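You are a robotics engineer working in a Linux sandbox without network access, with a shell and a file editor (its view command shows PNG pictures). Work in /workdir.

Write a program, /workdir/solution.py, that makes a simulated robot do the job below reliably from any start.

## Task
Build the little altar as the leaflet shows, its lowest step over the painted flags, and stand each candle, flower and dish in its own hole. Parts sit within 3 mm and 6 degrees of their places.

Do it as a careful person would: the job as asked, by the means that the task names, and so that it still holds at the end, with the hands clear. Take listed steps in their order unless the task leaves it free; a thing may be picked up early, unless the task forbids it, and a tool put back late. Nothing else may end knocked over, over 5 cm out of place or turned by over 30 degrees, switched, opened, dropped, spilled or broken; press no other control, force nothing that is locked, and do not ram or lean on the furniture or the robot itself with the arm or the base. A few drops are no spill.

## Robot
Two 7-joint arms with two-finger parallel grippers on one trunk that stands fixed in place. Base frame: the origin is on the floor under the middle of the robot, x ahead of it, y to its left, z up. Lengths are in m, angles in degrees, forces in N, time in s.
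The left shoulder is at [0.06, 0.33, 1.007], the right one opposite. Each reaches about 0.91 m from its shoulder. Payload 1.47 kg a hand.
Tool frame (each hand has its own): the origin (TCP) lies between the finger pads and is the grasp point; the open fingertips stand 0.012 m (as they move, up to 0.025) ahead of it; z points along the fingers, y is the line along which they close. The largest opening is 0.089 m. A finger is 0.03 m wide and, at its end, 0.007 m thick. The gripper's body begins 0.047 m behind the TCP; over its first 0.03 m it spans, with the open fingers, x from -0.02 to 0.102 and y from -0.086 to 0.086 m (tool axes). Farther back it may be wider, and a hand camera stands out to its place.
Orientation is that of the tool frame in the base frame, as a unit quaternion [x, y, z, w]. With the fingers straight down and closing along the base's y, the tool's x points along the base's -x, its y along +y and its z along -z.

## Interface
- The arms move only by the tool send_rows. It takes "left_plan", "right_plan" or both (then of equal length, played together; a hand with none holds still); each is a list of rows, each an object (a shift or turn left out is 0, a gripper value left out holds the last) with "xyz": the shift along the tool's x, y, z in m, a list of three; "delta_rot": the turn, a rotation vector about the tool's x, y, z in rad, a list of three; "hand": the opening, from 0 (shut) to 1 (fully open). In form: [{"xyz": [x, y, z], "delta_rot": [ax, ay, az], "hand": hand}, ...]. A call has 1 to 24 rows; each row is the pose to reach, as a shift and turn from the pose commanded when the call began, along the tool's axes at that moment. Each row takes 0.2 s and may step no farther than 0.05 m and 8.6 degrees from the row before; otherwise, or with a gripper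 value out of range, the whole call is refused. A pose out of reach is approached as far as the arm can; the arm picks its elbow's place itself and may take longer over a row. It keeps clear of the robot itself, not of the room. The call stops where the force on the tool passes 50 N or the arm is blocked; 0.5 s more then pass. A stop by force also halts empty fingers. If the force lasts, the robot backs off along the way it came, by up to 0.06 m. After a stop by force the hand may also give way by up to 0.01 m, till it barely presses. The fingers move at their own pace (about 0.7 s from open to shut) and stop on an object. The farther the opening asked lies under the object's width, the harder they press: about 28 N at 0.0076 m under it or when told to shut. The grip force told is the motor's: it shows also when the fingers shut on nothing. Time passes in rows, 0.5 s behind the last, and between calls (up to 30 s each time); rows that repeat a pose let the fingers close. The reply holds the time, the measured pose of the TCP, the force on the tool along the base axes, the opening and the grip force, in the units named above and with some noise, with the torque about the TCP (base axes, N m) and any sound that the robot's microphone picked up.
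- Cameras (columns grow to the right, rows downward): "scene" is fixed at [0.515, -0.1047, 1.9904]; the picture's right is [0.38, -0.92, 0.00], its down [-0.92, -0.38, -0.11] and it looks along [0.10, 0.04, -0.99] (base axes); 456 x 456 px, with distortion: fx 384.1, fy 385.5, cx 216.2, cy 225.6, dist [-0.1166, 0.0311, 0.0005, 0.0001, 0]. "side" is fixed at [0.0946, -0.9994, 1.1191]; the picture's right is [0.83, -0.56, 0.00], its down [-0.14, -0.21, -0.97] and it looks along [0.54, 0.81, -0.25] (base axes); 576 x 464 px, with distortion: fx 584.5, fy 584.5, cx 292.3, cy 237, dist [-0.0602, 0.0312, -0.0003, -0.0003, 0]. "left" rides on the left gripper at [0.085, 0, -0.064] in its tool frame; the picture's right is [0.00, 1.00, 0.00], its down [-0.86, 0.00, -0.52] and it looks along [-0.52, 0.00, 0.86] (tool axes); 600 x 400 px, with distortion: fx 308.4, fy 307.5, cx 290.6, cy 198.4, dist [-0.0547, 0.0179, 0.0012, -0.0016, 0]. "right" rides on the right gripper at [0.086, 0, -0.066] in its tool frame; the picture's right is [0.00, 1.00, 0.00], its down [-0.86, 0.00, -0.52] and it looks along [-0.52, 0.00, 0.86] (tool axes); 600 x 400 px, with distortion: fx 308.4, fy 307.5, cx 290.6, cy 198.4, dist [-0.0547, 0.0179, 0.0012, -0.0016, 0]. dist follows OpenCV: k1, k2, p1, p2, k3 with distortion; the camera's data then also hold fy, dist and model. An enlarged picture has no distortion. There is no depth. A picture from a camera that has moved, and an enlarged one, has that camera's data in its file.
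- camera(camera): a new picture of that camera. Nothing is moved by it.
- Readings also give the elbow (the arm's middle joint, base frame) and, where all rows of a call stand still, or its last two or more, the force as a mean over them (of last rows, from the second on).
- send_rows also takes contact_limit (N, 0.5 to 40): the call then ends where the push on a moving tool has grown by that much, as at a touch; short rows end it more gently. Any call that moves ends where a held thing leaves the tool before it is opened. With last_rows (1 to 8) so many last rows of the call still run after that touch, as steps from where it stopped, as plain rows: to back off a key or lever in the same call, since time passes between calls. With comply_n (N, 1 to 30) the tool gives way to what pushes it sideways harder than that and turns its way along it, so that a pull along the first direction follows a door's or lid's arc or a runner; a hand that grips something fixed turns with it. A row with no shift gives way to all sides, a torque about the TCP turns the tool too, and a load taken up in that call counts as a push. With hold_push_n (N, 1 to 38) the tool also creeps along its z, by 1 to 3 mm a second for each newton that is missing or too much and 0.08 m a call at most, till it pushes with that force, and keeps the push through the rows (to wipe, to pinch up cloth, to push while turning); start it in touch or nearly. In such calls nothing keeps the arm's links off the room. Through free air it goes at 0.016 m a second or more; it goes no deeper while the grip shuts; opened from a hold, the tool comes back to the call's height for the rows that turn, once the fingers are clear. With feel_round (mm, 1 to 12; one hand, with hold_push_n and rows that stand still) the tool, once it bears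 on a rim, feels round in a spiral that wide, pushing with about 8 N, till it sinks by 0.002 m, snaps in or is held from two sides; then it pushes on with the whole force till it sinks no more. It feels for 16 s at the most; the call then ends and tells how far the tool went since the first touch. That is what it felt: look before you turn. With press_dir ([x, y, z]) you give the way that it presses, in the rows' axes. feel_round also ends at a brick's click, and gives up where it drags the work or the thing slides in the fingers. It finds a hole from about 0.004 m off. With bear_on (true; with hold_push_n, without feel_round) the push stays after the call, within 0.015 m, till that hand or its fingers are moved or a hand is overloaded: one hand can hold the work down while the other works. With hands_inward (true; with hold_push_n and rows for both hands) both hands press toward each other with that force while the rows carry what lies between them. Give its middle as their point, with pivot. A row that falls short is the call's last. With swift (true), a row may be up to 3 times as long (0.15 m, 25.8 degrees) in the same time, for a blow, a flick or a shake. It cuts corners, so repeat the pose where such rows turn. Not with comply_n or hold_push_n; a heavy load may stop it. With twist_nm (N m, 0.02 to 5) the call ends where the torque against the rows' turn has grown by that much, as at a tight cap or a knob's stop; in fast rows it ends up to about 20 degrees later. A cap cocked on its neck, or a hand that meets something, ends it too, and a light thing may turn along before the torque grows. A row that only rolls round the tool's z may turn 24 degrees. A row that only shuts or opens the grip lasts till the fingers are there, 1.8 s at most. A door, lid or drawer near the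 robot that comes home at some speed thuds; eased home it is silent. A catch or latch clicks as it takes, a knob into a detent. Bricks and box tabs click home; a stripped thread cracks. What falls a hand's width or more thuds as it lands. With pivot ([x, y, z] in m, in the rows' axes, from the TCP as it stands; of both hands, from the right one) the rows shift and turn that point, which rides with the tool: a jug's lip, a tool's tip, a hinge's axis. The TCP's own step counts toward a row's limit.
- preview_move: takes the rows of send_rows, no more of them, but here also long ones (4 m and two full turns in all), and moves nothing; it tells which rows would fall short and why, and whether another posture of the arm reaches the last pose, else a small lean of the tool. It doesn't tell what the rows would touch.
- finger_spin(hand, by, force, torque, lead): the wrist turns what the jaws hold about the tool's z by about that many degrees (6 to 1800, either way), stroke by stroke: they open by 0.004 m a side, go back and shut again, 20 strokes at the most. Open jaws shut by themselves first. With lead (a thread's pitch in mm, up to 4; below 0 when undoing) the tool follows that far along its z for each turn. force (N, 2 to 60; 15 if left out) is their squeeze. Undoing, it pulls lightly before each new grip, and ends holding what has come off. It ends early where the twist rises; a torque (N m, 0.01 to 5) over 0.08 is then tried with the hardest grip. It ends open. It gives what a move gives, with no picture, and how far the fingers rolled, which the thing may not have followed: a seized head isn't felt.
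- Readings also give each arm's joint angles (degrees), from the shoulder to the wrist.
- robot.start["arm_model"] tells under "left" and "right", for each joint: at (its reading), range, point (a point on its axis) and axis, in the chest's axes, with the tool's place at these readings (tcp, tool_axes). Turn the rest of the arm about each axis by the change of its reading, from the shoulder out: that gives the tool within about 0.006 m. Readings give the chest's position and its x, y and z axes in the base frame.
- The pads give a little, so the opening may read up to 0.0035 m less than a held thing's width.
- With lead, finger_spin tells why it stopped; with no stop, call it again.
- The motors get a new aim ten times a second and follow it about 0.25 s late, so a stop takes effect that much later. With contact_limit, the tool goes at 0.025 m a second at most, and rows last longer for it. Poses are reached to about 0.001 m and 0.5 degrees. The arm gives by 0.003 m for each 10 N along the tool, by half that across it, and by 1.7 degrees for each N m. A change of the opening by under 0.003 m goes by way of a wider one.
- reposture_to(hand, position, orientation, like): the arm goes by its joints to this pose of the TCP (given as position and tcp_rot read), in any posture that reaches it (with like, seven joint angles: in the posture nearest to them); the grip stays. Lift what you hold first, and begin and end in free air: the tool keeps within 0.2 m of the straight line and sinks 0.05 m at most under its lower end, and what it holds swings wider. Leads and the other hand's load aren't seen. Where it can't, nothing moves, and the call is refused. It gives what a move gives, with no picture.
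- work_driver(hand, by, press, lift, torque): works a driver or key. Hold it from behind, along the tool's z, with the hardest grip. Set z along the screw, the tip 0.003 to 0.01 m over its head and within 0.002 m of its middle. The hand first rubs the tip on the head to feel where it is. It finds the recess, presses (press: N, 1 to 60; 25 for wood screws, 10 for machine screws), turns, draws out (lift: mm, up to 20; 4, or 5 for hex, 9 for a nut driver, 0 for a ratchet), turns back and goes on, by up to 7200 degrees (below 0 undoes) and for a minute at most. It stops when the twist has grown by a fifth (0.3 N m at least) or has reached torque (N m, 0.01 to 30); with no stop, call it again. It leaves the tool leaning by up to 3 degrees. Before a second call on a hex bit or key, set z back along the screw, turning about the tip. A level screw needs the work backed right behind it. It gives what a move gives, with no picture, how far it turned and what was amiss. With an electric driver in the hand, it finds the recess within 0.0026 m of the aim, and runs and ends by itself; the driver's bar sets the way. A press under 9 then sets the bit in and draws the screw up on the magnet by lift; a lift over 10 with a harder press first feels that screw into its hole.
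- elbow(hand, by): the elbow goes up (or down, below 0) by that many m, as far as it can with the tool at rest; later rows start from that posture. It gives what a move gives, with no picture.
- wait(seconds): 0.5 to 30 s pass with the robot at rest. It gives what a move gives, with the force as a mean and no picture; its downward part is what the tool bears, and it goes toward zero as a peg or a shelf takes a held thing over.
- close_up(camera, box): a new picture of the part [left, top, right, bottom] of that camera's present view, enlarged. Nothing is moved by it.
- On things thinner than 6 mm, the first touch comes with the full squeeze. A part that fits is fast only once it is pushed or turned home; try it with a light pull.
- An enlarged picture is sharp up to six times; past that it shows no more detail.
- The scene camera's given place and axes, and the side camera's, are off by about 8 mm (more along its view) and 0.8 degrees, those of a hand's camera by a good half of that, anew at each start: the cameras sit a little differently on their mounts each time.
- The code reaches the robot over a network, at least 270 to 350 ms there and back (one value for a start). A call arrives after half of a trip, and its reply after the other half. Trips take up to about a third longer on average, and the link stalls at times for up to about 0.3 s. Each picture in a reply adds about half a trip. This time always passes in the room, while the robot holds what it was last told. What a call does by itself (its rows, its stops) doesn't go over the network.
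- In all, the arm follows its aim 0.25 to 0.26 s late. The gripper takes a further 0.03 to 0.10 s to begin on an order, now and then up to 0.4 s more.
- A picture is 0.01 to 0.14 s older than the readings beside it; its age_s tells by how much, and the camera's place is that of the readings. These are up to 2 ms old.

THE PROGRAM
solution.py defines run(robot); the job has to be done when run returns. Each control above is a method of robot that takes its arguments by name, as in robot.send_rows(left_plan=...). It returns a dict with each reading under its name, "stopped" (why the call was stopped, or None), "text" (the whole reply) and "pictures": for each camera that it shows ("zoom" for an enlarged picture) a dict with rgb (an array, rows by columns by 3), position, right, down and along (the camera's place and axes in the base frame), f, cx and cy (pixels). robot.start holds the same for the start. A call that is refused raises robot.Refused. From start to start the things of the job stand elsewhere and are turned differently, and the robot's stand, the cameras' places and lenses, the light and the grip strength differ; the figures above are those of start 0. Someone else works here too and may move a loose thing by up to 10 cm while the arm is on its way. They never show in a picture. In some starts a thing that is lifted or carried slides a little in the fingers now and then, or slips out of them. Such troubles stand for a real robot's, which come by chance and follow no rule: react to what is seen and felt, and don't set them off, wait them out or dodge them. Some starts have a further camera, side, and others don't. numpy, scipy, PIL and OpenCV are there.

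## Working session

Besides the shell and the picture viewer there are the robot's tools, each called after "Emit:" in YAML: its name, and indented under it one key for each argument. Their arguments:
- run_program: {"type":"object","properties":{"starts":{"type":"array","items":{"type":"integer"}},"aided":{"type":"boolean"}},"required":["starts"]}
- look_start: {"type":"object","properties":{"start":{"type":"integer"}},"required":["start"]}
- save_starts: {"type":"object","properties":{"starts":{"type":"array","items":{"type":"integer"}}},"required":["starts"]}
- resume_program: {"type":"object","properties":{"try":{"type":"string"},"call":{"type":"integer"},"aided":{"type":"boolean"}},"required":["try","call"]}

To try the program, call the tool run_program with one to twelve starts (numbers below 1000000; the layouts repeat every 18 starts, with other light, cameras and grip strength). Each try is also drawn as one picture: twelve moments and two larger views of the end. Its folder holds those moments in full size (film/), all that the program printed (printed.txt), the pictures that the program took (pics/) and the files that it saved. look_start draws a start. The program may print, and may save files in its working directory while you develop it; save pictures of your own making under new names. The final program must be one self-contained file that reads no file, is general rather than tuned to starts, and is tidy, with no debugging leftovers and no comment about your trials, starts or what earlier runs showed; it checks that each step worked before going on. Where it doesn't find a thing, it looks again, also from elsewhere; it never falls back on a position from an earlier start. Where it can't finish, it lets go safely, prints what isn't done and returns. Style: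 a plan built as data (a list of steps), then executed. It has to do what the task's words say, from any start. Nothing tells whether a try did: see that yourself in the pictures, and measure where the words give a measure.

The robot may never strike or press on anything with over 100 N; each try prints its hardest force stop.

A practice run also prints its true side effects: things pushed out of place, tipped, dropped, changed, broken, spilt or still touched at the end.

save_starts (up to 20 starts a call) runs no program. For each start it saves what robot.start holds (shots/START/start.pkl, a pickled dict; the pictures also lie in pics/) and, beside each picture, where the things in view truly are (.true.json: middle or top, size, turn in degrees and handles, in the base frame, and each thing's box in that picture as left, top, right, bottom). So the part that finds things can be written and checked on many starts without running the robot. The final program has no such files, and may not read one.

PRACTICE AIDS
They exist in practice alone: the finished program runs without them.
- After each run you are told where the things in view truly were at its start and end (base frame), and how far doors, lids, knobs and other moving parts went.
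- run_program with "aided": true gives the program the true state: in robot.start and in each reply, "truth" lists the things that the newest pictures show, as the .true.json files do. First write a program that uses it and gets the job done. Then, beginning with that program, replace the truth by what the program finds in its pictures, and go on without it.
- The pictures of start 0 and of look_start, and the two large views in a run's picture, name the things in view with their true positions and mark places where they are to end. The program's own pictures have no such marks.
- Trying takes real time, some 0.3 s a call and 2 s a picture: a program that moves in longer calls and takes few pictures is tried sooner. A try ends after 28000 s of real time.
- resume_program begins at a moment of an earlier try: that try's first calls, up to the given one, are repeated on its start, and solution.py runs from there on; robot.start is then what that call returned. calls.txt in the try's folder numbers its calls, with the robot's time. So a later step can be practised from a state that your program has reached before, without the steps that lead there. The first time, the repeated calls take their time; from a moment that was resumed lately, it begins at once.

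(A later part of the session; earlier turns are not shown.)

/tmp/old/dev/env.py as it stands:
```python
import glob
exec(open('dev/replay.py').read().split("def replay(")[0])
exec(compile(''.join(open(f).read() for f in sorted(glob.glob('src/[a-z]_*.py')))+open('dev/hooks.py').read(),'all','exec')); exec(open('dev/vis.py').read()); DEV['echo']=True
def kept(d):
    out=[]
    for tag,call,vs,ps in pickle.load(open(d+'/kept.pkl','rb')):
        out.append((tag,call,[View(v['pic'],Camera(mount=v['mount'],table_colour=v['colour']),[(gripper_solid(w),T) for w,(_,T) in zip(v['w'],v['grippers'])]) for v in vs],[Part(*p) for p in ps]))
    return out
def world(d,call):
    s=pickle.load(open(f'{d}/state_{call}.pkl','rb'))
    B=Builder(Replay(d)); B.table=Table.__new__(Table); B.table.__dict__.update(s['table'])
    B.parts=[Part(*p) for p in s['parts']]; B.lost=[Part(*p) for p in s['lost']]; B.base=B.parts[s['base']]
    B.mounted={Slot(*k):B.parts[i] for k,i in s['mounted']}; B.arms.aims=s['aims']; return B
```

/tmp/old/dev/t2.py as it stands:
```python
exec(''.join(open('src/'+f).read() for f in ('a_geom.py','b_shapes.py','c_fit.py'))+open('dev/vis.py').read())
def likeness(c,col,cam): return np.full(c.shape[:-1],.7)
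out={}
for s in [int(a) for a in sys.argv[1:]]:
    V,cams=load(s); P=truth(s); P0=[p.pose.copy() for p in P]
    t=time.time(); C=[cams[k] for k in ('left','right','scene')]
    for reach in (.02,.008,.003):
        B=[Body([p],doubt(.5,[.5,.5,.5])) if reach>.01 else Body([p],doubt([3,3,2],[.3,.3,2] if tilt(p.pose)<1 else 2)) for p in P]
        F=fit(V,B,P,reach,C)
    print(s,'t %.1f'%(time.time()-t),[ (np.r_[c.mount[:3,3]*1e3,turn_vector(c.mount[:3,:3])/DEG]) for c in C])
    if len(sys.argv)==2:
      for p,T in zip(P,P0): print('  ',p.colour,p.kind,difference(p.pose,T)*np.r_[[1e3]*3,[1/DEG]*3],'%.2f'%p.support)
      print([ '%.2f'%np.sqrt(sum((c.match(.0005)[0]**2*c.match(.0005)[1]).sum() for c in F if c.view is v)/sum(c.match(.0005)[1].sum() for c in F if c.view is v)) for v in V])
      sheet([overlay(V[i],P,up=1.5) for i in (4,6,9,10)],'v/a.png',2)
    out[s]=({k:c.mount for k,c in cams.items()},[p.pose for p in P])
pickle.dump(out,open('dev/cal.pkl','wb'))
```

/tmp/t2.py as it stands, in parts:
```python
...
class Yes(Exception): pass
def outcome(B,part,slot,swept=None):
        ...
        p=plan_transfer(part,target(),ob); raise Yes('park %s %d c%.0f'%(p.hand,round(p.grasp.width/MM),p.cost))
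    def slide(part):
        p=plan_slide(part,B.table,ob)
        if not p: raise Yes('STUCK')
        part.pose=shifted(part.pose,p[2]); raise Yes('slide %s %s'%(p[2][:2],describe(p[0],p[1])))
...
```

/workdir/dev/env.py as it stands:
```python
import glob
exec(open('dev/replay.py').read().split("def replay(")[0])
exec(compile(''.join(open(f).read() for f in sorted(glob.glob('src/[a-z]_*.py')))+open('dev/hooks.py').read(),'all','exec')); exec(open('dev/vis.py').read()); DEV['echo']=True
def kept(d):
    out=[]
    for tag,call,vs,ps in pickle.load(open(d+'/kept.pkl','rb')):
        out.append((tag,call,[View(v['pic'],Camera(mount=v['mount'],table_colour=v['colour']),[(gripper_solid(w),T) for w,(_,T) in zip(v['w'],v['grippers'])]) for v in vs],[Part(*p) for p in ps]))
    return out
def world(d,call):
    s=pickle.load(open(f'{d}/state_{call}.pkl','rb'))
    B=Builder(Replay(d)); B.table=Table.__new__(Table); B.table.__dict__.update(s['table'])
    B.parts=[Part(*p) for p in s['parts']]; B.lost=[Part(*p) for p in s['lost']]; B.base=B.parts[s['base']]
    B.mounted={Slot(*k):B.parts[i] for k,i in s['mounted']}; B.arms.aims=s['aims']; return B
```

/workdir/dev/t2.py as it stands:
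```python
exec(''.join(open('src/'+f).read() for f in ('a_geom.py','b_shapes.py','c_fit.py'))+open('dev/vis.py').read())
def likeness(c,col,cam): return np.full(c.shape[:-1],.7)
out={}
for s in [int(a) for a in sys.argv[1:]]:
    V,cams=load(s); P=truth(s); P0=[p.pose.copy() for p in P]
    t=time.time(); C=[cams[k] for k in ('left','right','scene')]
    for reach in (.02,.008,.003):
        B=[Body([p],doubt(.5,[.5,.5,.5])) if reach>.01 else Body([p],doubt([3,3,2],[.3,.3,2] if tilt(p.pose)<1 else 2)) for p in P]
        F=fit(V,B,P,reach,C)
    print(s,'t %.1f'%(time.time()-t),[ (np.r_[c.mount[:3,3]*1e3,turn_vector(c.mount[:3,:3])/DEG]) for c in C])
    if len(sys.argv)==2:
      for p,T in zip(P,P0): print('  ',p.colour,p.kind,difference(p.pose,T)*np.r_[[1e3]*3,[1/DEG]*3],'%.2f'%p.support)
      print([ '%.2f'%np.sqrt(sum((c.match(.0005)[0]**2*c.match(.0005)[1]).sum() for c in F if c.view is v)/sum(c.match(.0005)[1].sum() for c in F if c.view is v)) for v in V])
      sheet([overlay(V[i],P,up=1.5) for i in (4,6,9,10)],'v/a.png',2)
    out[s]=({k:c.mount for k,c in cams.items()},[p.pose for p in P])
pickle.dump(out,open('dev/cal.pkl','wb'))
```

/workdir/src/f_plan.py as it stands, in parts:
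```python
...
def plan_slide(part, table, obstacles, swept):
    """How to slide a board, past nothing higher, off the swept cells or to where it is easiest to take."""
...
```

```bash
cd /workdir && cat src/i_job.py
```

```text
# ---------------------------------------------------------------- building

FOOTED = ("purple step", "orange step", "pink step", "arch", "bowl", "pot")      # parts that stand on the bare table
DISHES = ("bowl", "pot")


class Builder(Sight):
    """Carries out the steps of the plan."""

    def approach(self, part, target):
        """Goes over a part and measures it; gives the transfer that brings it from there to target()."""
        for _ in range(4):
            transfer = plan_transfer(part, target(), self.obstacles(part))
            if transfer is None:
                raise Trouble(f"no way to hold the {part} is within reach")
            hand, wide = transfer.hand, transfer.grasp.wide
            note("take", part.kind, hand, round(transfer.cost, 1), describe(hand, transfer.pick), describe(hand, transfer.place))  # DEV
            over = shifted(transfer.pick @ pose(None, (0, 0, -0.05)), 0.02 * UP)
            self.travel(hand, self.obstacles().cleared(over, wide), wide)
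            views = self.shoot([hand], part.cloud, 0.04)
            if part in self.altar and not self.refit_altar(views):
                self.find_altar()
            elif part not in self.altar and not self.refit(part, views):
                keep("lost", views, self.parts)  # DEV
                raise Trouble(f"the {part} isn't where it was")
            if alike(part, part.pose, transfer.origin, 3 * MM):
                measured = nearest_alike(part.kind, part.pose, transfer.origin)
                transfer.in_hand = inverse(transfer.pick) @ transfer.origin
                transfer.origin, transfer.pick = measured, measured @ inverse(transfer.in_hand)
                return transfer
        raise Trouble(f"the {part} doesn't stay where it is")

    def close_in(self, transfer):
        """Lowers the open fingers round a part, with a look before and after; tells whether it has stayed."""
        hand, wide = transfer.hand, transfer.grasp.wide
        self.travel(hand, self.obstacles().cleared(transfer.pick, wide), wide)
        if not self.stays(transfer.part, hand):
            return False
        self.move(hand, [transfer.pick], 5 * MM, contact_limit=7)
        return self.stays(transfer.part, hand)

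    def take(self, part, target):
        """Shuts the fingers on a part, ready to bring it to target(); in doubt it is measured again first."""
        transfer = self.approach(part, target)
        if not self.close_in(transfer):
            note("DOUBT")  # DEV
            transfer = self.approach(part, target)
            self.travel(transfer.hand, transfer.pick, transfer.grasp.wide)
        if part.fallen and part.kind == "side":        # it is thin: the fingertips go down to the ground
            self.arms.move(transfer.hand, [shifted(transfer.pick, -7 * MM * UP)], 2 * MM, contact_limit=4)
            note("deeper", change(self.arms.tool(transfer.hand), transfer.pick), self.arms.state[transfer.hand + "_contact_force"])  # DEV
            transfer.pick = shifted(self.arms.tool(transfer.hand), 1.5 * MM * UP)
            transfer.in_hand = inverse(transfer.pick) @ transfer.origin
            self.arms.move(transfer.hand, [transfer.pick])
        width = self.arms.grip(transfer.hand, 0)
        note("grip", width, self.arms.state[transfer.hand + "_contact_force"], change(self.arms.tool(transfer.hand), transfer.pick))  # DEV
        if abs(width - transfer.grasp.width) > 3.5 * MM:
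            self.arms.grip(transfer.hand, transfer.grasp.wide)
            raise Trouble(f"the fingers shut to {width / MM:.0f} mm on the {part}")
        return transfer

    def pick_up(self, part, target):
        """Takes a loose part and lifts it out of its holder; one that the fingers miss is sought anew."""
        try:
            self.held = self.take(part, target)
        except Trouble:
            self.lose(part)
            raise
        hand, part.sunk, part.shaded = self.held.hand, False, True
        self.move(hand, [shifted(self.arms.aims[hand], (DEPTH[part.kind] + 0.012) * UP)], 4 * MM, contact_limit=20)

    def holding(self, target):
        """The tool's pose with which the held part is at target."""
        held = self.held
        return nearest_alike(held.part.kind, target, held.place @ held.in_hand) @ inverse(held.in_hand)

    def gap(self, seated):
        """How far the hand stands over the pose at which its part would be seated."""
        self.follow()
        note("gap", change(self.arms.tool(self.held.hand), seated), self.arms.state[self.held.hand + "_contact_force"], self.arms.state["stopped"])  # DEV
        return self.arms.tool(self.held.hand)[2, 3] - seated[2, 3]

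    def lower(self, seated, limit):
        """Goes straight down, to a touch of that force."""
        self.arms.move(self.held.hand, [shifted(seated, -0.012 * UP)], 2 * MM, contact_limit=limit)
        return self.gap(seated)

    def insert(self, seated, feel):
        """Lowers the held part into its hole, feeling round on the rim if asked to; tells whether it is in."""
        hand, depth = self.held.hand, DEPTH[self.held.part.kind]
        gap = self.lower(seated, 5)
        if feel and abs(gap - depth) < 2.5 * MM:
            aim = self.arms.aims[hand]
            self.arms.play(hand, [aim] * 4, hold_push_n=8, feel_round=3, press_dir=(-aim[2, :3]).tolist())
            note("feel")  # DEV
            gap = self.gap(seated)
        if 1.5 * MM < gap < depth - 1 * MM:
            gap = self.lower(seated, 10)
        return -4 * MM < gap < 2.1 * MM

    def release(self, hand, rest=None):
        """Opens the fingers a little and draws them away till they are clear; a held part stays at rest."""
        if self.held:
            part, self.held = self.held.part, None
            part.pose, part.sunk, part.shaded = nearest_alike(part.kind, rest, part.pose), tilt(rest) < 30, False
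        opening = self.arms.grip(hand, self.arms.opening(hand) + 9 * MM)
        obstacles, start = self.obstacles(), self.arms.aims[hand]
        overhung = obstacles.gaps(start, opening, (0.012, 0.024)).min() < -0.5 * MM
        back = start @ pose(None, (0, 0, -0.03 * overhung))
        self.move(hand, [back] * int(overhung) + [obstacles.cleared(shifted(back, 0.02 * UP), opening)], 8 * MM)

    def set_down(self, target):
        hand, seated = self.held.hand, self.holding(target)
        self.travel(hand, shifted(seated, (DEPTH[self.held.part.kind] + 0.008) * UP))
        self.insert(seated, feel=tilt(target) < 30 and self.held.part.kind not in FOOTED)
        self.release(hand, target)

    def put_back(self):
        self.held.place = self.held.pick
        self.set_down(self.held.origin)

    def free_places(self, part, swept):
        """For each of some free spots, nearest first, the poses in which a part fits there."""
        table, margin = self.table, 0.038 if part.kind in DISHES else 0.018
        if part.kind == "side":        # it is laid on the base, where both hands can stand it up
            level, free = self.base.cloud[:, 2].max(), table.room(self.others(part, self.base)) > margin
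            free &= table.cells[..., 0] > table.near_edge(self.base.pose[1, 3]) + 0.035
            borne = table.distance(~table.near([self.base.skin], 8 * MM)) > 0.05
        else:
            level, borne = table.height, table.cells[..., 0] < 0.72
            free = (table.room(self.others(part)) > margin) & (table.distance(~table.ground) > 0.75 * margin)
        if swept is not None:
            free &= table.distance(swept) > 0.038
        stands = part.kind in FOOTED and not (part.fallen and part.kind == "arch")
        rests = [resting(part.kind, level, lean) for lean in ([np.eye(3)] if stands else FALLEN[part.kind])]
        rests = [T for group in rests for T in group[::1 + len(group) // (10 if stands else 30)]]
        spots, used = table.cells[::3, ::3][(free & borne)[::3, ::3]], []
        for spot in spots[np.argsort(np.linalg.norm(spots - part.middle[:2], axis=1) + spots[:, 0])]:
            if all(np.linalg.norm(spot - other) > 0.06 for other in used):
                poses = [shifted(T, np.r_[spot - apply(T, part.shape.middle)[:2], 0]) for T in rests]
                poses = [T for T in poses if free[table.index(apply(T, part.shape.cloud))].all()]
                if poses:
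                    used.append(spot)
                    yield spot, poses

    def slide(self, part, swept):
        """Presses on a board that lies where it can't be taken, and slides it into the open."""
        plan = plan_slide(part, self.table, self.obstacles(part), swept)
        if plan:
            hand, press, shift = plan
            note("slide", part.kind, hand, describe(hand, press), shift)  # DEV
            self.travel(hand, shifted(press, 0.02 * UP), 0)
            if self.stays(part, hand) and self.arms.move(hand, [shifted(press, -0.01 * UP)], 2 * MM, contact_limit=4):
                aim = self.arms.aims[hand]
                self.arms.move(hand, [shifted(aim, shift)], 7 * MM, hold_push_n=7, press_dir=(-aim[2, :3]).tolist())
                note("slid", change(aim, press), change(self.arms.tool(hand), aim), self.arms.state[hand + "_contact_force"], self.arms.state["stopped"])  # DEV
                part.pose = shifted(part.pose, (self.arms.tool(hand) - aim)[:3, 3])
            self.move(hand, [shifted(self.arms.aims[hand], 0.04 * UP)], 8 * MM)

    def park(self, part, swept=None, seat=None):
        """Sets a part down on a free spot: outside the swept cells, or such that it can go on to its seat."""
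        obstacles, options = self.obstacles(part), []
        for spot, poses in itertools.islice(self.free_places(part, swept), 12):
            for T in poses:
                if plan := plan_transfer(part, T, obstacles):
                    onward = plan if seat is None else plan_transfer(replace(part, pose=T), seat, obstacles)
                    cost = plan.cost + 8 * np.linalg.norm(spot - part.middle[:2])
                    options.append((cost if onward is plan else cost + (onward.cost if onward else 100), T))
            if sum(cost < 100 for cost, _ in options) >= 4:
                break
        if not options:
            if part.kind in PRESS_SPOTS:
                self.slide(part, swept)
            self.lose(part)
            raise Trouble(f"the {part} couldn't be lifted from where it lay")
        target = min(options, key=lambda option: option[0])[1]
        note("park", part.kind, target[:3, 3], heading(target))  # DEV
        self.pick_up(part, lambda: target)
        self.set_down(target)

    def fetch(self, slot):
        """Clears a slot and lifts the handiest part for it; a strayed one comes first, laid ready if need be."""
        fitting = [part for part in self.loose if (part.colour, part.kind) == (slot.colour, slot.kind)]
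        plans = [plan_transfer(part, self.seat(slot), self.obstacles(part)) for part in fitting]
        if any(plans):
            part = min(filter(None, plans), key=lambda plan: plan.cost - 20 * plan.part.strayed).part
        else:
            part = max(fitting, key=lambda part: part.strayed)
            if not part.fallen and part.kind not in FOOTED:
                self.lose(part)
                raise Trouble(f"the {part} is out of reach")
            self.park(part, seat=self.seat(slot))
        room = apply(self.seat(slot), part.shape.skin)
        for other in self.loose:
            if other.strayed and other is not part and cKDTree(other.skin).query(room)[0].min() < 8 * MM:
                self.park(other, self.table.near([room], 0))
        self.pick_up(part, lambda: self.seat(slot))

    def hover(self, slot):
        """The tool's pose with the held part over its seat; the lower steps keep clear of the riser behind them."""
        aside = 8 * MM * (slot.kind in ("purple step", "orange step"))
        return self.holding(self.seat(slot) @ pose(None, (-aside, 0, DEPTH[slot.kind] + 0.014)))

    def offer(self, slot, feel):
        """Brings the held part down into its seat and tells whether it is in; if not, raises it again."""
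        hand, seated = self.held.hand, self.holding(self.seat(slot))
        above = shifted(seated, (DEPTH[slot.kind] + 0.012) * UP)
        self.move(hand, [self.hover(slot), above], 5 * MM, 2.0, contact_limit=7)
        if self.insert(seated, feel):
            return True
        self.move(hand, [above, self.hover(slot)], 5 * MM)
        return False

    def mount(self, slot):
        """Puts a part into its slot, and checks that it sits there."""
        if self.setbacks and self.mounted and all(part.kind in ("base", "side", "purple step") for part in self.altar):
            self.draw_base()
        if self.held and self.arms.twisted(self.held.hand):
            self.go_home(self.held.hand)
        if self.held and Posture(self.held.hand, self.hover(slot)).spare < 0:
            self.put_back()
        sag = 0.04 if self.held else 0     # a part that is still held after a trouble may have slid far down
        if not self.held:
            self.fetch(slot)
        hand, part = self.held.hand, self.held.part
        self.travel(hand, shifted(self.hover(slot), sag * UP))
        seat = self.seat(slot)
        probes = np.vstack([part.cloud, apply(seat, part.shape.cloud)])
        cameras = self.watch(hand, seat[:3, 3] + 0.02 * UP, probes[probes[:, 2] > seat[2, 3] - MM][::9])
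        note("watch", cameras, describe(OTHER[hand], self.arms.tool(OTHER[hand])))  # DEV
        if sag:
            self.gauge(slot, cameras, sag)
            self.move(hand, [self.hover(slot)], 5 * MM, 2.0, contact_limit=7)
        if not any(self.gauge(slot, cameras) and self.offer(slot, feel) for feel in (False, True, True)):
            self.travel(hand, shifted(self.held.pick, 0.08 * UP))
            self.find_altar()
            raise Trouble(f"the {part} won't go in")
        self.release(hand, self.seat(slot))
        points = np.vstack([part.cloud, patch(part.pose[:3, 3], 0.035)])
        self.mounted[slot] = part
        self.check(slot, self.shoot(cameras, points))

    def check(self, slot, views):
        """Makes sure that a slot's part sits in it, with a second look where these views leave a doubt."""
        part = self.mounted[slot]
        part.pose = nearest_alike(part.kind, self.seat(slot), part.pose)
        if not self.sits(part, slot, views):
            hand = "left" if slot.place[1] > 0 else "right"
            self.go_home(OTHER[hand])
            if not self.sits(part, slot, self.look_round(hand, part.middle, 3, max(0.06, part.shape.radius))):
                del self.mounted[slot]
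                self.lose(part)
                raise Trouble(f"the {part} doesn't sit in its place")

    @cached_property
    def base_goal(self):
        """Where both hands reach all over the base: square at the table's near edge, with room at its sides."""
        room = self.table.room([part for part in self.loose if part.kind not in DISHES])
        options = []
        for y in np.arange(-0.16, 0.1, 0.005):
            T = pose(None, (self.table.near_edge(y) + 0.112, y, self.table.height))
            T = nearest_alike("base", T, self.base.pose)
            beside = apply(T, self.base.shape.cloud[np.abs(self.base.shape.cloud[:, 0]) < 0.085])
            options.append((abs(y + 0.06) + 3 * max(0, 0.03 - room[self.table.index(beside)].min()), T))
        return min(options, key=lambda option: option[0])[1]

    def draw_base(self):
        """Slides the base within reach by its first side, after setting aside what lies in its way."""
        goal, handle = self.base_goal, self.altar[1]
        note("goal", goal[:3, 3], change(goal, self.base.pose))  # DEV
        for _ in range(3):
            error = difference(goal, self.base.pose)
            if np.linalg.norm(error[:2]) < 9 * MM and abs(error[5]) < 3 * DEG:
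                return
            if self.held:
                self.put_back()
            track = [moved(self.base.pose, share * error) for share in np.linspace(0, 1, 12)]
            swept = self.table.near([apply(T, self.base.shape.skin) for T in track], 4 * MM)
            ahead = swept & ~self.table.near([self.base.skin], 12 * MM)
            for part in self.loose:
                low = self.table.index(part.cloud[part.cloud[:, 2] < self.table.height + 0.018])
                if part.kind in DISHES and (self.table.distance(swept)[low] < 0.02).any():
                    self.park(part, swept)
                elif part.fallen and self.setbacks < 6 and ahead[low].any():
                    self.park(part, ahead if part.kind == "side" else swept)
            riders = [part for part in self.loose if self.table.near([self.base.skin], 6 * MM)[self.table.index(part.middle)]]
            hand = self.take(handle, lambda: goal @ inverse(self.base.pose) @ handle.pose).hand
            start = self.arms.aims[hand]
            self.arms.move(hand, [goal @ inverse(self.base.pose) @ start], 5 * MM, 1.0, contact_limit=20)
            reached = self.arms.tool(hand) @ inverse(start) @ self.base.pose
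            reached = pose(about("z", heading(reached)), (*reached[:2, 3], self.base.pose[2, 3]))
            Body([self.base], doubt(1, 1), self.altar + riders).move(difference(reached, self.base.pose))
            note("drawn", self.arms.state["stopped"], change(reached, goal))  # DEV
            self.release(hand)
            if not self.refit_altar(self.look_round(hand, self.base.middle, 2, 0.17), 15 * MM):
                self.find_altar()
        raise Trouble("the base doesn't come near")

    def inspect(self):
        """Looks the altar over; an offering that has left its hole since is put in again."""
        for slot in SLOTS:
            if slot not in self.mounted:
                self.mount(slot)
        views = []
        for hand in HANDS:
            self.go_home(OTHER[hand])
            views += self.look_round(hand, self.base.middle + 0.1 * UP, 2, 0.15)
        if not self.refit_altar(views):
            self.find_altar()
        for slot in SLOTS:
            if slot.kind not in CARRIER.values():
                self.check(slot, views)

    def withdraw(self):
        """Puts back what is still held or, failing that, sets it straight down; takes both hands clear."""
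        if self.held and self.setbacks < 2:
            self.put_back()
        elif self.held:
            hand = self.held.hand
            self.lower(shifted(self.arms.aims[hand], (self.table.height - self.held.part.cloud[:, 2].min()) * UP), 5)
            self.release(hand, self.held.part.pose)
        for hand in HANDS:
            self.go_home(hand)

    def attempt(self, action, *arguments):
        """Does one step, again after each trouble; tells the last trouble if it never works."""
        for self.setbacks in range(10):
            try:
                if action != "withdraw":
                    self.find_lost()
                getattr(self, action)(*arguments)
                return None
            except (Trouble, ValueError) as error:
                trouble = error
                print(f"Trouble in the step {action}: {trouble}")
                note("TROUBLE", trouble, "" if isinstance(error, Trouble) else traceback.format_exc())  # DEV
        return trouble


# ---------------------------------------------------------------- the job

PLAN = [
    ("survey",),
    ("mount", Slot("wood", "side", (0, -100, 22))),
    ("draw_base",),
    ("mount", Slot("wood", "side", (0, 100, 22))),
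    ("mount", Slot("purple", "purple step", (-60, 0, 52))),
    ("mount", Slot("orange", "orange step", (0, 0, 82))),
    ("mount", Slot("pink", "pink step", (60, 0, 112))),
    ("mount", Slot("green", "cross", (60, 0, 120))),
    ("mount", Slot("yellow", "marigold", (60, -60, 120))),
    ("mount", Slot("yellow", "marigold", (60, 60, 120))),
    ("mount", Slot("wood", "post", (60, -118, 120))),
    ("mount", Slot("wood", "post", (60, 118, 120))),
    ("mount", Slot("green", "arch", (60, 0, 190))),
    ("mount", Slot("white", "candle", (0, -72, 90))),
    ("mount", Slot("blue", "candle", (0, -24, 90))),
    ("mount", Slot("blue", "candle", (0, 24, 90))),
    ("mount", Slot("white", "candle", (0, 72, 90))),
    ("mount", Slot("red", "pot", (-60, 0, 60))),
    ("mount", Slot("cream", "bowl", (-60, -68, 60))),
    ("mount", Slot("cream", "bowl", (-60, 68, 60))),
    ("inspect",),
    ("withdraw",),
]
SLOTS = [step[1] for step in PLAN if step[0] == "mount"]


def run(robot):
    robot = recorded(robot)  # DEV
    builder = Builder(robot)
    for number, step in enumerate(PLAN):
        note("==", *step)  # DEV
        trouble = builder.attempt(*step)
        if trouble:
            builder.attempt("withdraw")
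            print(f"Stopped, because {trouble}. Not done:")
            for undone in PLAN[number:-1]:
                print("  ", *undone)
            return
    print("The altar is built.")
```

```bash
cd /workdir && cat src/h_sight.py src/e_arms.py
```

```text
# ---------------------------------------------------------------- keeping track of the parts

# The kit, in the order in which it is looked for: colour, kind, number, height as laid out (mm).
KIT = [("brown", "base", 1, 0), ("purple", "purple step", 1, 12), ("pink", "pink step", 1, 12),
       ("orange", "orange step", 1, 12), ("wood", "side", 2, 20), ("yellow", "marigold", 2, 16),
       ("green", "arch", 1, 0), ("green", "cross", 1, 16), ("blue", "candle", 2, 16), ("cream", "bowl", 2, 6),
       ("red", "pot", 1, 6), ("wood", "post", 2, 16), ("white", "candle", 2, 16)]

# The least support for a part that is where it was expected, for one found elsewhere, and for no doubt left.
SEEN, FOUND, SURE = 0.26, 0.44, 0.62

# How the parts lie that have fallen over.
FALLEN = {"side": [about("x", 90), about("x", -90)], "arch": [about("y", 94.5)], "cross": [about("y", 94)],
          "marigold": [about("y", 82)], "post": [about("y", 90)], "candle": [about("y", 93.3)],
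          "bowl": [about("y", 48)], "pot": [about("y", 48)]}


def spread(part, shift):
    """How far a resting part may be from where it is thought to be."""
    if part.fallen:
        return doubt(shift, 5)
    if "step" in part.kind:
        return doubt(shift, [1, 5, 3], part.pose[:3, :3])
    return doubt(shift, [0.005, 0.005, 3] if part.kind == "base" else [0.03, 0.03, 6])


def grip_spread(part, tool):
    """How far a held part may be from where it is thought to be: flat pads leave it three ways to move."""
    bulging = part.kind in ("marigold", "bowl", "pot")
    across, roll = 0.5 if bulging else 0.04, 1.0 if bulging or "step" in part.kind else 0.04
    lever = np.eye(6)
    lever[:3, 3:] = np.cross(part.pose[:3, 3] - tool[:3, 3], np.eye(3))
    return lever @ doubt([2, across, 2], [roll, 2, roll if part.kind in ROUND else 0.04], tool[:3, :3]) @ lever.T


class Sight(World):
    """Finds the parts and measures them again before they are touched."""

    def tour(self):
        """Pictures of the whole table: from the scene camera, and from both hands in turn."""
        above = [self.shoot(["scene"], patch(WORKSPACE + [0, y, 0], 0.215))[0] for y in (0.3, -0.03, -0.36)]
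        rounds = []
        for hand, y in (("right", -0.27), ("left", 0.17)):
            if not self.busy(hand):
                rounds.append(self.look_round(hand, WORKSPACE + [0.1 * self.whim(), y + 0.2 * self.whim(), 0.02], 5))
                self.go_home(hand)
        return above, [view for views in itertools.zip_longest(*rounds) for view in views if view]

    def survey(self):
        """Finds the whole kit, how the cameras sit and where the table is free."""
        for hand in HANDS:
            self.arms.reposture(hand, HOME[hand])
        above, close = self.tour()
        self.learn_table_colour(above + close)
        found, missing = [], []
        for colour, kind, _, height in KIT[:4]:
            rests, finds = resting(kind, TABLE_HEIGHT + height * MM, sunk=True), []
            for view in above + close[:4]:
                if view in above or not any(find.support > FOUND for find in finds):
                    finds += search(Part(colour, kind), [view], rests, found, doubt([9, 9, 3], [0.01, 0.01, 5]),
                                    WORKSPACE, 0.7, count=2)
            if not any(find.support > FOUND for find in finds):
                raise Trouble(f"no {kind} is in sight")
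            found.append(max(finds, key=lambda find: find.support))
            note(kind, round(found[-1].support, 2), found[-1].pose[:3, 3])  # DEV
        for _ in range(2):
            calibrate(above + close, found, lambda part: spread(part, 30))
        for colour, kind, number, height in KIT[4:]:
            rests = resting(kind, found[0].pose[2, 3] + height * MM, sunk=True)
            for _ in range(number):
                for scouts, count in ((4, 3), (len(close), 8)):
                    finds = search(Part(colour, kind), close, rests, found, doubt([6, 6, 4], [0.03, 0.03, 6]),
                                   WORKSPACE, 0.7, scouts, count)
                    note(colour, kind, [(round(find.support, 2), find.pose[:3, 3].round(3)) for find in finds[:2]])  # DEV
                    if finds and finds[0].support > FOUND:
                        found.append(finds[0])
                        break
                else:
                    missing.append(finds[0] if finds else Part(colour, kind, pose(None, WORKSPACE)))
        bodies = [Body([part], spread(part, 8)) for part in found]
        fit(above + close, bodies, found, 3 * MM, list(self.cameras.values()))
        note("survey", [(p.kind[:4], round(p.support, 2)) for p in found])  # DEV
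        self.base, self.parts, self.lost = found[0], found, missing
        self.table = Table(self.base.pose[2, 3], above + close, found + missing)
        if sides := [part for part in found if part.kind == "side"]:
            self.table.add_rack(sides)
        self.face_flags(close)

    def learn_table_colour(self, views):
        spots = np.stack(np.mgrid[-34:38, -120:110, :1], -1).reshape(-1, 3) * 5 * MM + WORKSPACE
        for camera in self.cameras.values():
            colours = []
            for view in (view for view in views if view.camera is camera):
                pixels = view.project(spots)[0]
                colours.append(sample(view.rgb, pixels)[view.contains(pixels) & ~view.hidden(spots, [])])
            camera.table_colour = commonest(np.vstack(colours))

    def face_flags(self, views):
        """Turns the base's frame so that its -x is toward the face with the painted flags."""
        painted = {}
        for side in (-1, 1):
            face = apply(self.base.pose, np.stack(np.mgrid[:1, -120:121:2, 6:18:2], -1).reshape(-1, 3) * MM
                         + [side * 0.105, 0, 0])
            for view in views:
                if unit(view.pose[:3, 3] - face.mean(0)) @ self.base.pose[:3, 0] * side > 0.15:
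                    pixels = view.project(face)[0]
                    shown = view.contains(pixels) & ~view.hidden(face, self.others(self.base))
                    logs = np.log(sample(view.rgb, pixels)[shown] / view.camera.table_colour + 0.1)
                    painted.setdefault(side, []).extend(np.ptp(logs, axis=1) > 0.35)
        share = {side: np.mean(painted[side]) if len(painted.get(side, ())) > 100 else 0.08 for side in (-1, 1)}
        note("flags", share)  # DEV
        if share[1] > share[-1]:
            self.base.pose = self.base.pose @ pose(about("z", 180))

    def measured(self, part, views):
        """A copy of a resting part, fitted to the views where it is thought to be."""
        trial = replace(part)
        covariance = doubt([4, 4, 1], 0.01) + spread(part, 0.1) / 4
        fit(views, [Body([trial], covariance)], self.others(part), 6 * MM)
        note("refit", part.kind, round(trial.support, 2), change(trial.pose, part.pose))  # DEV
        return trial

    def refit(self, part, views):
        """Measures a loose part where it is thought to be; tells whether it is there."""
        trial = self.measured(part, views)
        if trial.support > SEEN:
            part.pose, part.support = trial.pose, trial.support
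        return trial.support > SEEN

    def stays(self, part, hand):
        """Whether a hand's camera shows a part still where it was measured."""
        trial = self.measured(part, self.shoot([hand], part.cloud))
        return trial.support > SEEN / 2 and alike(part, trial.pose, part.pose, 5 * MM)

    def altar_body(self, parts, shift=4, degrees=2):
        return Body(parts, doubt([shift, shift, 0.7], [0.01, 0.01, degrees]), self.altar)

    def refit_altar(self, views, reach=8 * MM):
        """Measures the altar where it is thought to be; tells whether it is there."""
        body, before = self.altar_body(self.altar[:6]), [part.pose for part in self.altar]
        found = fit(views, [body], self.parts, reach)
        note("altar", round(support(found), 2), change(body.pose, body.prior))  # DEV
        if support(found) < SEEN:
            for part, T in zip(self.altar, before):
                part.pose = T
        return support(found) >= SEEN

    def rests(self, part):
        """The ways in which a part may have come to rest, in groups of one height and lean; likeliest first."""
        if part in self.altar:
            yield resting(part.kind, part.pose[2, 3], sunk=True)
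            return
        laid_out = next(height for _, kind, _, height in KIT if kind == part.kind)
        yield resting(part.kind, self.table.height + laid_out * MM, sunk=True)
        for height in [0, 19] + [slot.place[2] + 8 for slot in self.mounted if "step" in slot.kind]:
            for lean in FALLEN.get(part.kind, []):
                yield resting(part.kind, self.table.height + height * MM, lean)
            if height != laid_out:
                yield resting(part.kind, self.table.height + height * MM, sunk=True)

    def settled(self, part, views):
        """A part as it is found close to its last pose, where it may have sunk or be stuck askew."""
        extent = np.abs(part.shape.corners).max(0)
        steps = [5 * MM / max(extent[2], reach) for reach in extent[1::-1]]
        leans = [part.pose @ pose(turn(np.r_[np.multiply(steps, counts), 0]))
                 for counts in itertools.product(range(-2, 3), repeat=2)]
        shifts = np.stack(np.mgrid[-8:9:2, -8:9:2, -30:15:2], -1).reshape(-1, 3) * MM
        trial = replace(part, sunk=not part.fallen, shaded=False)
        trial.pose = lock_on(views, trial, leans, shifts, self.parts)
        fit(views, [Body([trial], doubt(4, 4))], self.parts, 6 * MM)
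        note("settled", round(trial.support, 2), change(trial.pose, part.pose))  # DEV
        return replace(trial, support=0) if any(overlap(trial, other) for other in self.parts) else trial

    def seek(self, part):
        """A part as it is found anew, first near its last place and then all over the table."""
        free = [hand for hand in HANDS if not self.busy(hand)]
        for hand in free:
            self.go_home(hand)
        known = self.others(*self.altar) if part in self.altar else self.parts
        best = replace(part, support=0)
        for wide in (False, True):
            if wide:
                near, (above, close) = WORKSPACE, self.tour()
                views = close + above
            else:
                near = np.r_[part.middle[:2], (part.middle[2] + self.table.height) / 2]
                views = self.look_round(max(free, key=lambda hand: SIGN[hand] * near[1]), near, 4, 0.17)
                if part not in self.altar:
                    best = self.settled(part, views)
            keep("seek", views, known)  # DEV
            for rests in self.rests(part):
                if best.support > 0.75:
                    break
                model = Part(part.colour, part.kind, rests[0], sunk=tilt(rests[0]) < 30)
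                turns = doubt([6, 6, 5], 5) if "step" in part.kind else spread(model, [6, 6, 5])
                finds = search(model, views, rests, known, turns, near, 0.7 if wide else 0.22,
                               count=3 if model.fallen else 6)
                finds = [find for find in finds if not (find.fallen and self.table.takes_up(find.cloud))]
                note("seek", part, round(tilt(rests[0])), rests[0][2, 3].round(3), [(round(c.support, 2), c.middle.round(3)) for c in finds[:2]])  # DEV
                best = max([best] + finds, key=lambda find: find.support)
            if best.support > (FOUND if wide else SURE):
                return best
        raise Trouble(f"the {part} isn't to be seen")

    def find_lost(self):
        while self.lost:
            self.parts.append(replace(self.seek(self.lost[0]), strayed=True))
            del self.lost[0]

    def find_altar(self):
        """Finds the altar anew by its lowest step or, before that is on, by its base."""
        mark = next((part for part in self.altar if part.kind == "purple step"), self.base)
        found = nearest_alike(mark.kind, self.seek(mark).pose, mark.pose)
        self.altar_body([mark]).move(difference(found, mark.pose) * [1, 1, 0, 0, 0, 1])

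    def carriers(self, part):
        """The mounted parts that tell best where a part's seat is."""
        also = {"pink step": ("purple step", "orange step"), "arch": ("orange step", "pink step")}
        kinds = (CARRIER[part.kind], *also.get(part.kind, ()))
        return [other for other in self.altar if other.kind in kinds and other is not part]

    def gauge(self, slot, cameras, sag=0.0):
        """Measures the held part, which may hang lower by sag, and its seat side by side; tells if that is there."""
        held, seat = self.held, self.seat(slot)
        part, others = held.part, self.others(held.part)
        views = self.shoot(cameras, np.vstack([part.cloud, apply(seat, part.shape.cloud), patch(seat[:3, 3], 0.035)]))
        tool, believed = self.arms.tool(held.hand), part.pose
        covariance = grip_spread(part, tool)
        shifts = grid(tool[:3, 0], tool[:3, 2], 0.018 + sag / 2, 1.5 * MM) - sag / 2 * UP
        swings = [tool @ pose(about("y", degrees)) @ held.in_hand for degrees in range(-30, 31, 3)]
        guessed = [lock_on(views, part, swings[first:first + 7], shifts, others) for first in (0, 7, 14)]
        scored = []
        for T in [believed] + guessed:
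            trial = replace(part, pose=T)
            score = evidence(fit(views, [Body([trial], covariance)], others, 4 * MM))
            scored.append((score + 12, believed) if T is believed else (score, trial.pose))
            note("  trial", round(trial.support, 2), round(score), change(trial.pose, believed))  # DEV
        part.pose = max(scored, key=lambda entry: entry[0])[1]
        mounts = [view.slacken(*slack) for view, slack in zip(views, ((0.5, 0.15), (1.5, 0.3)))]
        bodies = [Body([part], covariance), self.altar_body(self.carriers(part))]
        found = fit(views, bodies, self.parts, 5 * MM, mounts)
        carried = support([contour for contour in found if contour.part is not part])
        note("gauge", round(part.support, 2), change(part.pose, believed), round(carried, 2), change(bodies[1].pose, bodies[1].prior))  # DEV
        keep("gauge", views, self.parts)  # DEV
        if part.support > SEEN:
            held.in_hand = inverse(tool) @ part.pose
        self.follow()
        return carried > SEEN

    def sits(self, part, slot, views):
        """Whether the views show a part well within its slot's tolerance."""
        trial = replace(part, pose=nearest_alike(part.kind, self.seat(slot), part.pose), shaded=True)
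        views = [copy.copy(view) for view in views]
        mounts = [view.slacken(1.0, 0.2) for view in views]
        bodies = [Body([trial], doubt([1.5, 1.5, 3], 2)), self.altar_body(self.carriers(part), 2, 1)]
        fit(views, bodies, self.others(part) + [trial], 5 * MM, mounts)
        error = difference(trial.pose, nearest_alike(part.kind, self.seat(slot), trial.pose))
        note("misfit", round(trial.support, 2), change(trial.pose, nearest_alike(part.kind, self.seat(slot), trial.pose)), part)  # DEV
        keep("misfit", views, self.others(part) + [trial])  # DEV
        return trial.support > SURE and np.linalg.norm(error[:3]) < 2.7 * MM and np.linalg.norm(error[3:]) < 5 * DEG


# ---------------------------------------------------------------- the arms

SIGN = {"left": 1, "right": -1}
OTHER = {"left": "right", "right": "left"}
FULL_OPENING = 0.089
UPPER_ARM, FOREARM, WRIST_OFFSET, WRIST_TO_TOOL = 0.2977, 0.3512, 0.076, 0.2468
DOWN = np.diag([1.0, -1.0, -1.0])      # fingers down, the hand's camera on the far side


class Trouble(Exception):
    """Something didn't go as expected; the step may be tried again."""


def shoulder(hand):
    return np.array([0.06, 0.33 * SIGN[hand], 1.007])


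def tool_axes(yaw, lean):
    """The tool's axes with its camera toward yaw and its fingers leaning that way by lean."""
    return about("z", yaw) @ about("y", -lean) @ DOWN


def wrap(degrees):
    return (degrees + 180) % 360 - 180


class Posture:
    """The arm's elbow-up posture for a tool pose: joint angles, elbow, wrist and the reach to spare."""

    def __init__(self, hand, T):
        z, root = T[:3, 2], shoulder(hand)
        flange = T[:3, 3] - WRIST_TO_TOOL * z
        forearm = flange - root
        for _ in range(4):
            out = unit(forearm - (forearm @ z) * z)
            self.wrist = flange - WRIST_OFFSET * out
            line = self.wrist - root
            ahead, span = unit(line * [1, 1, 0]), np.linalg.norm(line)
            cosine = (UPPER_ARM ** 2 + span ** 2 - FOREARM ** 2) / (2 * UPPER_ARM * span)
            rise = np.arcsin(line[2] / span) + np.arccos(np.clip(cosine, -1, 1))
            self.elbow = root + UPPER_ARM * (np.cos(rise) * ahead + np.sin(rise) * UP)
            slope = np.arcsin(unit(self.wrist - self.elbow)[2]) - 12.75 * DEG
            forearm = np.cos(slope) * ahead + np.sin(slope) * UP
        self.spare = UPPER_ARM + FOREARM - span
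        left, hinge, mirror = np.cross(UP, ahead), unit(np.cross(forearm, z)), -SIGN[hand]
        self.joints = np.array([
            mirror * np.arctan2(ahead[1], ahead[0]), 79.84 * DEG - rise, 0, 10.16 * DEG + rise - slope,
            mirror * np.arctan2(np.cross(left, hinge) @ forearm, left @ hinge), np.arccos(forearm @ z),
            mirror * np.arctan2(np.cross(out, T[:3, 0]) @ z, out @ T[:3, 0])]) / DEG

    @property
    def strain(self):
        """How awkward the posture is; infinite where the arm shouldn't go."""
        twist, bend, roll = np.abs(self.joints[4:])
        if self.spare < 6 * MM or twist > 80 or not 12 < bend < 150 or roll > 160:
            return np.inf
        stretch = max(0, 3 - self.spare / (10 * MM))
        return stretch + (max(0, 35 - bend) / 12) ** 2 + (twist / 50) ** 2 + (roll / 140) ** 2


def within_reach(hand, T):
    """The pose, leant outward if the arm can't reach it otherwise."""
    axis = unit(np.cross(T[:3, 3] - shoulder(hand), UP))
    for _ in range(4):
        short = 4 * MM - Posture(hand, T).spare
        if short <= 0:
            break
        T = moved(T, np.r_[0, 0, 0, axis * min(short / WRIST_TO_TOOL, 5 * DEG)])
    return T


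def arm_balls(hand, T):
    """Balls (middle, radius) that cover the hand, the wrist and the forearm."""
    posture = Posture(hand, T)
    local = np.array([(0, 32, 0, 32), (0, -32, 0, 32), (0, 42, -60, 48), (0, -42, -60, 48), (80, 0, -72, 30),
                      (0, 0, -125, 58), (0, 0, -190, 60), (0, 0, -255, 62)]) * MM
    links = [np.r_[posture.wrist + share * (posture.elbow - posture.wrist), 0.065] for share in (0, 0.25, 0.5)]
    return np.vstack([np.c_[apply(T, local[:, :3]), local[:, 3]], links])


def arms_apart(a, b):
    return (np.linalg.norm(a[:, None, :3] - b[:, :3], axis=2) - a[:, 3:] - b[:, 3]).min()


def between(hand, A, B, shift, degrees):
    """Poses from A to B in steps of at most that size; the wrist rolls the way that its joint allows."""
    ends = []
    for T in (A, B):
        axis = np.cross(-UP, T[:3, 2])
        lean = unit(axis) * np.arctan2(np.linalg.norm(axis), -T[2, 2])
        line = Posture(hand, T).wrist - shoulder(hand)
        bearing = np.arctan2(line[1], line[0]) / DEG
        yaw = bearing + wrap(heading(turn(-lean) @ T[:3, :3] @ DOWN) - bearing)
        ends.append(np.r_[T[:3, 3], lean, yaw])
    change = ends[1] - ends[0]
    angle = np.hypot(np.linalg.norm(change[3:6]) / DEG, change[6])
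    count = max(1, int(np.ceil(max(np.linalg.norm(change[:3]) / shift, angle / degrees))))
    states = ends[0] + np.arange(1, count + 1)[:, None] / count * change
    return [pose(turn(s[3:6]) @ about("z", s[6]) @ DOWN, s[:3]) for s in states]


class Arms:
    """The robot's controls, in base-frame poses."""

    def __init__(self, robot):
        self.robot, self.state = robot, dict(robot.start)
        self.aims = {hand: self.tool(hand) for hand in HANDS}      # where each arm has been told to be

    def call(self, control, **arguments):
        try:
            reply = getattr(self.robot, control)(**arguments)
        except self.robot.Refused as refusal:
            raise Trouble(f"{control} was refused: {refusal}") from refusal
        self.state.update(reply)
        return reply

    def tool(self, hand):
        return pose(Rotation.from_quat(self.state[hand + "_tcp_rot"]).as_matrix(), self.state[hand + "_position"])

    def opening(self, hand):
        return self.state[hand + "_grip_width"]

    def play(self, hand, poses, opening=None, **options):
        """Sends the poses as rows and tells why the robot stopped, if it did."""
        for first in range(0, len(poses), 24):
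            rows = []
            for T in poses[first:first + 24]:
                step = inverse(self.aims[hand]) @ T
                rows.append({"xyz": step[:3, 3].tolist(), "delta_rot": turn_vector(step[:3, :3]).tolist()})
                if opening is not None:
                    rows[-1]["hand"] = float(np.clip(opening / FULL_OPENING, 0, 1))
            reply = self.call("send_rows", **{hand + "_plan": rows}, **options)
            if reply["stopped"] or "out of reach" in reply["text"] or "hold_push_n" in options:
                self.aims[hand] = self.tool(hand)
                return reply["stopped"] or ("out of reach" if "out of reach" in reply["text"] else None)
            self.aims[hand] = T
        error = difference(self.tool(hand), T)
        self.aims[hand] = moved(T, error * (0.25 if np.linalg.norm(error[:2]) < 1.8 * MM else 0.8))
        return None

    def move(self, hand, way, shift=0.04, degrees=7.0, opening=None, **options):
        """Moves through the poses of way in rows of at most that size, and comes to rest."""
        poses, rows = [self.aims[hand]], []
        for T in way:
            poses += between(hand, poses[-1], T, shift, degrees)
        poses = poses[:1] + [within_reach(hand, T) for T in poses[1:]]
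        for A, B in zip(poses, poses[1:]):
            rows += between(hand, A, B, 0.048, 8.0)
        return self.play(hand, rows + rows[-1:] * 2, opening, **options)

    def grip(self, hand, opening):
        self.play(hand, [self.aims[hand]] * 2, opening)
        return self.opening(hand)

    def reposture(self, hand, T):
        reply = self.call("reposture_to", hand=hand, position=T[:3, 3].tolist(), like=Posture(hand, T).joints.tolist(),
                          orientation=Rotation.from_matrix(T[:3, :3]).as_quat().tolist())
        self.aims[hand] = self.tool(hand) if reply["stopped"] else T

    def twisted(self, hand, degrees=50):
        """Whether the arm has drifted that far from its elbow-up posture."""
        drift = np.abs(self.state[hand + "_joint angles"] - Posture(hand, self.tool(hand)).joints)
        return drift[2] > degrees or drift[4] > degrees + 20
```

```bash
cd /workdir && nproc && cat /tmp/t.py | head -30; python3 - <<'E'
s=open('/tmp/t2.py').read()
s=s.replace("def slide(part):\n        p=plan_slide(part,B.table,ob)","def slide(part,sw):\n        p=plan_slide(part,B.table,ob,sw)")
open('/tmp/t2.py','w').write(s)
E
ls runs/025_start236/*.pkl runs/025_start237/*.pkl runs/025_start232/*.pkl; grep -nE "DROP|TROUBLE|park s|slid|deeper|take side|grip" runs/025_start236/log.txt | head -60
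```

```text
2
exec(open('dev/env.py').read())
import time
def tryit(B,part,slot,swept=None):
    ob=B.obstacles(part); t=time.time(); B.lose=lambda p:None
    n=[(round(g.width/MM),round(g.cost+h[0][0],1)) for g in grasps(part) for hand in HANDS for h in [holds(hand,part.kind,part.pose,g,g.wide,ob,0.04)] if h]
    print('  picks',n[:8],'direct',plan_transfer(part,B.seat(slot),ob) is not None)
    def pick(part,target):
        for p in (plan_transfer(part,target(),ob),plan_transfer(replace(part,pose=target()),B.seat(slot),ob)):
            if p: print('  PLAN',p.hand,round(p.cost,1),round(p.grasp.width/MM),describe(p.hand,p.pick),describe(p.hand,p.place))
    B.pick_up=pick; B.set_down=lambda T:None
    try: B.park(part,swept,None if swept is not None else B.seat(slot))
    except Trouble as e: print('  ',e)
    print('  %.0fs'%(time.time()-t))
def state(face,mid,h):
    B=world('runs/016_start132',46); sides=sorted([p for p in B.parts if p.kind=='side'],key=lambda p:-p.pose[1,3])
    R=about('z',h)@about('x',face); sides[0].pose=pose(R,np.array(mid)-R@SHAPES['side'].middle); sides[0].sunk=False
    sides[1].pose=B.seat(SLOTS[0]); B.mounted[SLOTS[0]]=sides[1]
    B.parts=[p for p in B.parts+B.lost if p.kind not in DISHES]; B.lost=[]
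    B.altar_body([B.base]).move(difference(B.base_goal,B.base.pose)); return B,sides[0]
if __name__=='__main__':
  for face,mid,h in ((-90,[.901,-.082,.744],-122),(-90,[.8,-.182,.744],-8),(-90,[.812,-.19,.744],126),(-90,[.812,-.19,.744],-54),(90,[.81,-.17,.745],91)):
    B,part=state(face,mid,h); print(face,mid,h); tryit(B,part,SLOTS[1])
runs/025_start232/calls.pkl
runs/025_start236/calls.pkl
runs/025_start236/state_168.pkl
runs/025_start236/state_213.pkl
runs/025_start237/calls.pkl
24:[44 p13 90s c46] take side right 3.1 <0.852 -0.272 0.822 yaw0 lean30 sp44 q[-5 27  8]> <0.781 -0.152 0.824 yaw-13 lean30 sp79 q[-30  28  53]>
28:[54 p16 137s c46] grip 0.0079 [-0.3, -0.5, -0.3] (0.6 -0.4 -0.8|-0.1 0.0 -0.3)
44:[79 p23 184s c48] grip 0.0435 [-0.1, 0.1, 0.0] (-0.3 0.4 -0.2|0.0 0.2 -0.3)
51:[96 p26 217s c49] grip 0.0434 [0.4, 0.3, -0.6] (1.7 0.3 0.1|-0.3 0.1 0.2)
58:[113 p29 251s c50] grip 0.0438 [0.0, -0.3, 0.0] (-0.5 0.1 1.0|-0.1 0.1 -0.2)
60:[120 p29 270s c51] take side right 2.0 <0.781 -0.153 0.823 yaw-13 lean10 sp17 q[-5 61 30]> <0.632 -0.170 0.824 yaw0 lean10 sp169 q[-5 35 20]>
64:[131 p32 289s c51] grip 0.0081 [-0.6, -0.2, 0.4] (2.9 -0.7 -0.3|0.3 0.3 0.4)
68:[142 p34 314s c51] take side right 3.4 <0.852 -0.328 0.822 yaw-0 lean20 sp12 q[ 0 49  0]> <0.638 0.030 0.824 yaw-1 lean20 sp108 q[-20  35  50]>
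72:[152 p37 334s c52] grip 0.0078 [0.2, -0.3, -0.1] (0.4 -0.4 0.7|0.2 0.1 0.1)
73:[154 p37 339s c52] DROP 1 5 19 [ 0.792 -0.204  0.974]
74:[155 p37 341s c52] TROUBLE the wood side slipped out of the fingers 
80:[170 p41 376s c87] slide side right <0.806 -0.187 0.787 yaw45 lean38 sp64 q[ 51  28 -81]> [0.05 0.   0.  ]
82:[177 p42 426s c87] slid (-0.4 -0.0 -0.6|-0.1 -0.2 -0.2) (50.0 0.0 -10.2|-0.0 0.2 0.5) [-0.7, 0.5, 3.5] None
83:[178 p42 428s c87] TROUBLE the wood side couldn't be lifted from where it lay 
86:[192 p46 460s c102] slide side right <0.852 -0.185 0.778 yaw15 lean31 sp32 q[  6  25 -10]> [0.    0.025 0.   ]
88:[197 p47 488s c102] slid (0.7 -0.1 -1.6|-0.1 0.1 -0.1) (0.7 27.0 0.3|0.1 -0.5 0.2) [-0.4, 1.4, 5.2] None
89:[198 p47 490s c102] TROUBLE the wood side couldn't be lifted from where it lay 
92:[212 p51 522s c114] TROUBLE the wood side couldn't be lifted from where it lay 
95:[227 p55 570s c127] TROUBLE the wood side couldn't be lifted from where it lay 
98:[242 p59 618s c139] TROUBLE the wood side couldn't be lifted from where it lay 
```

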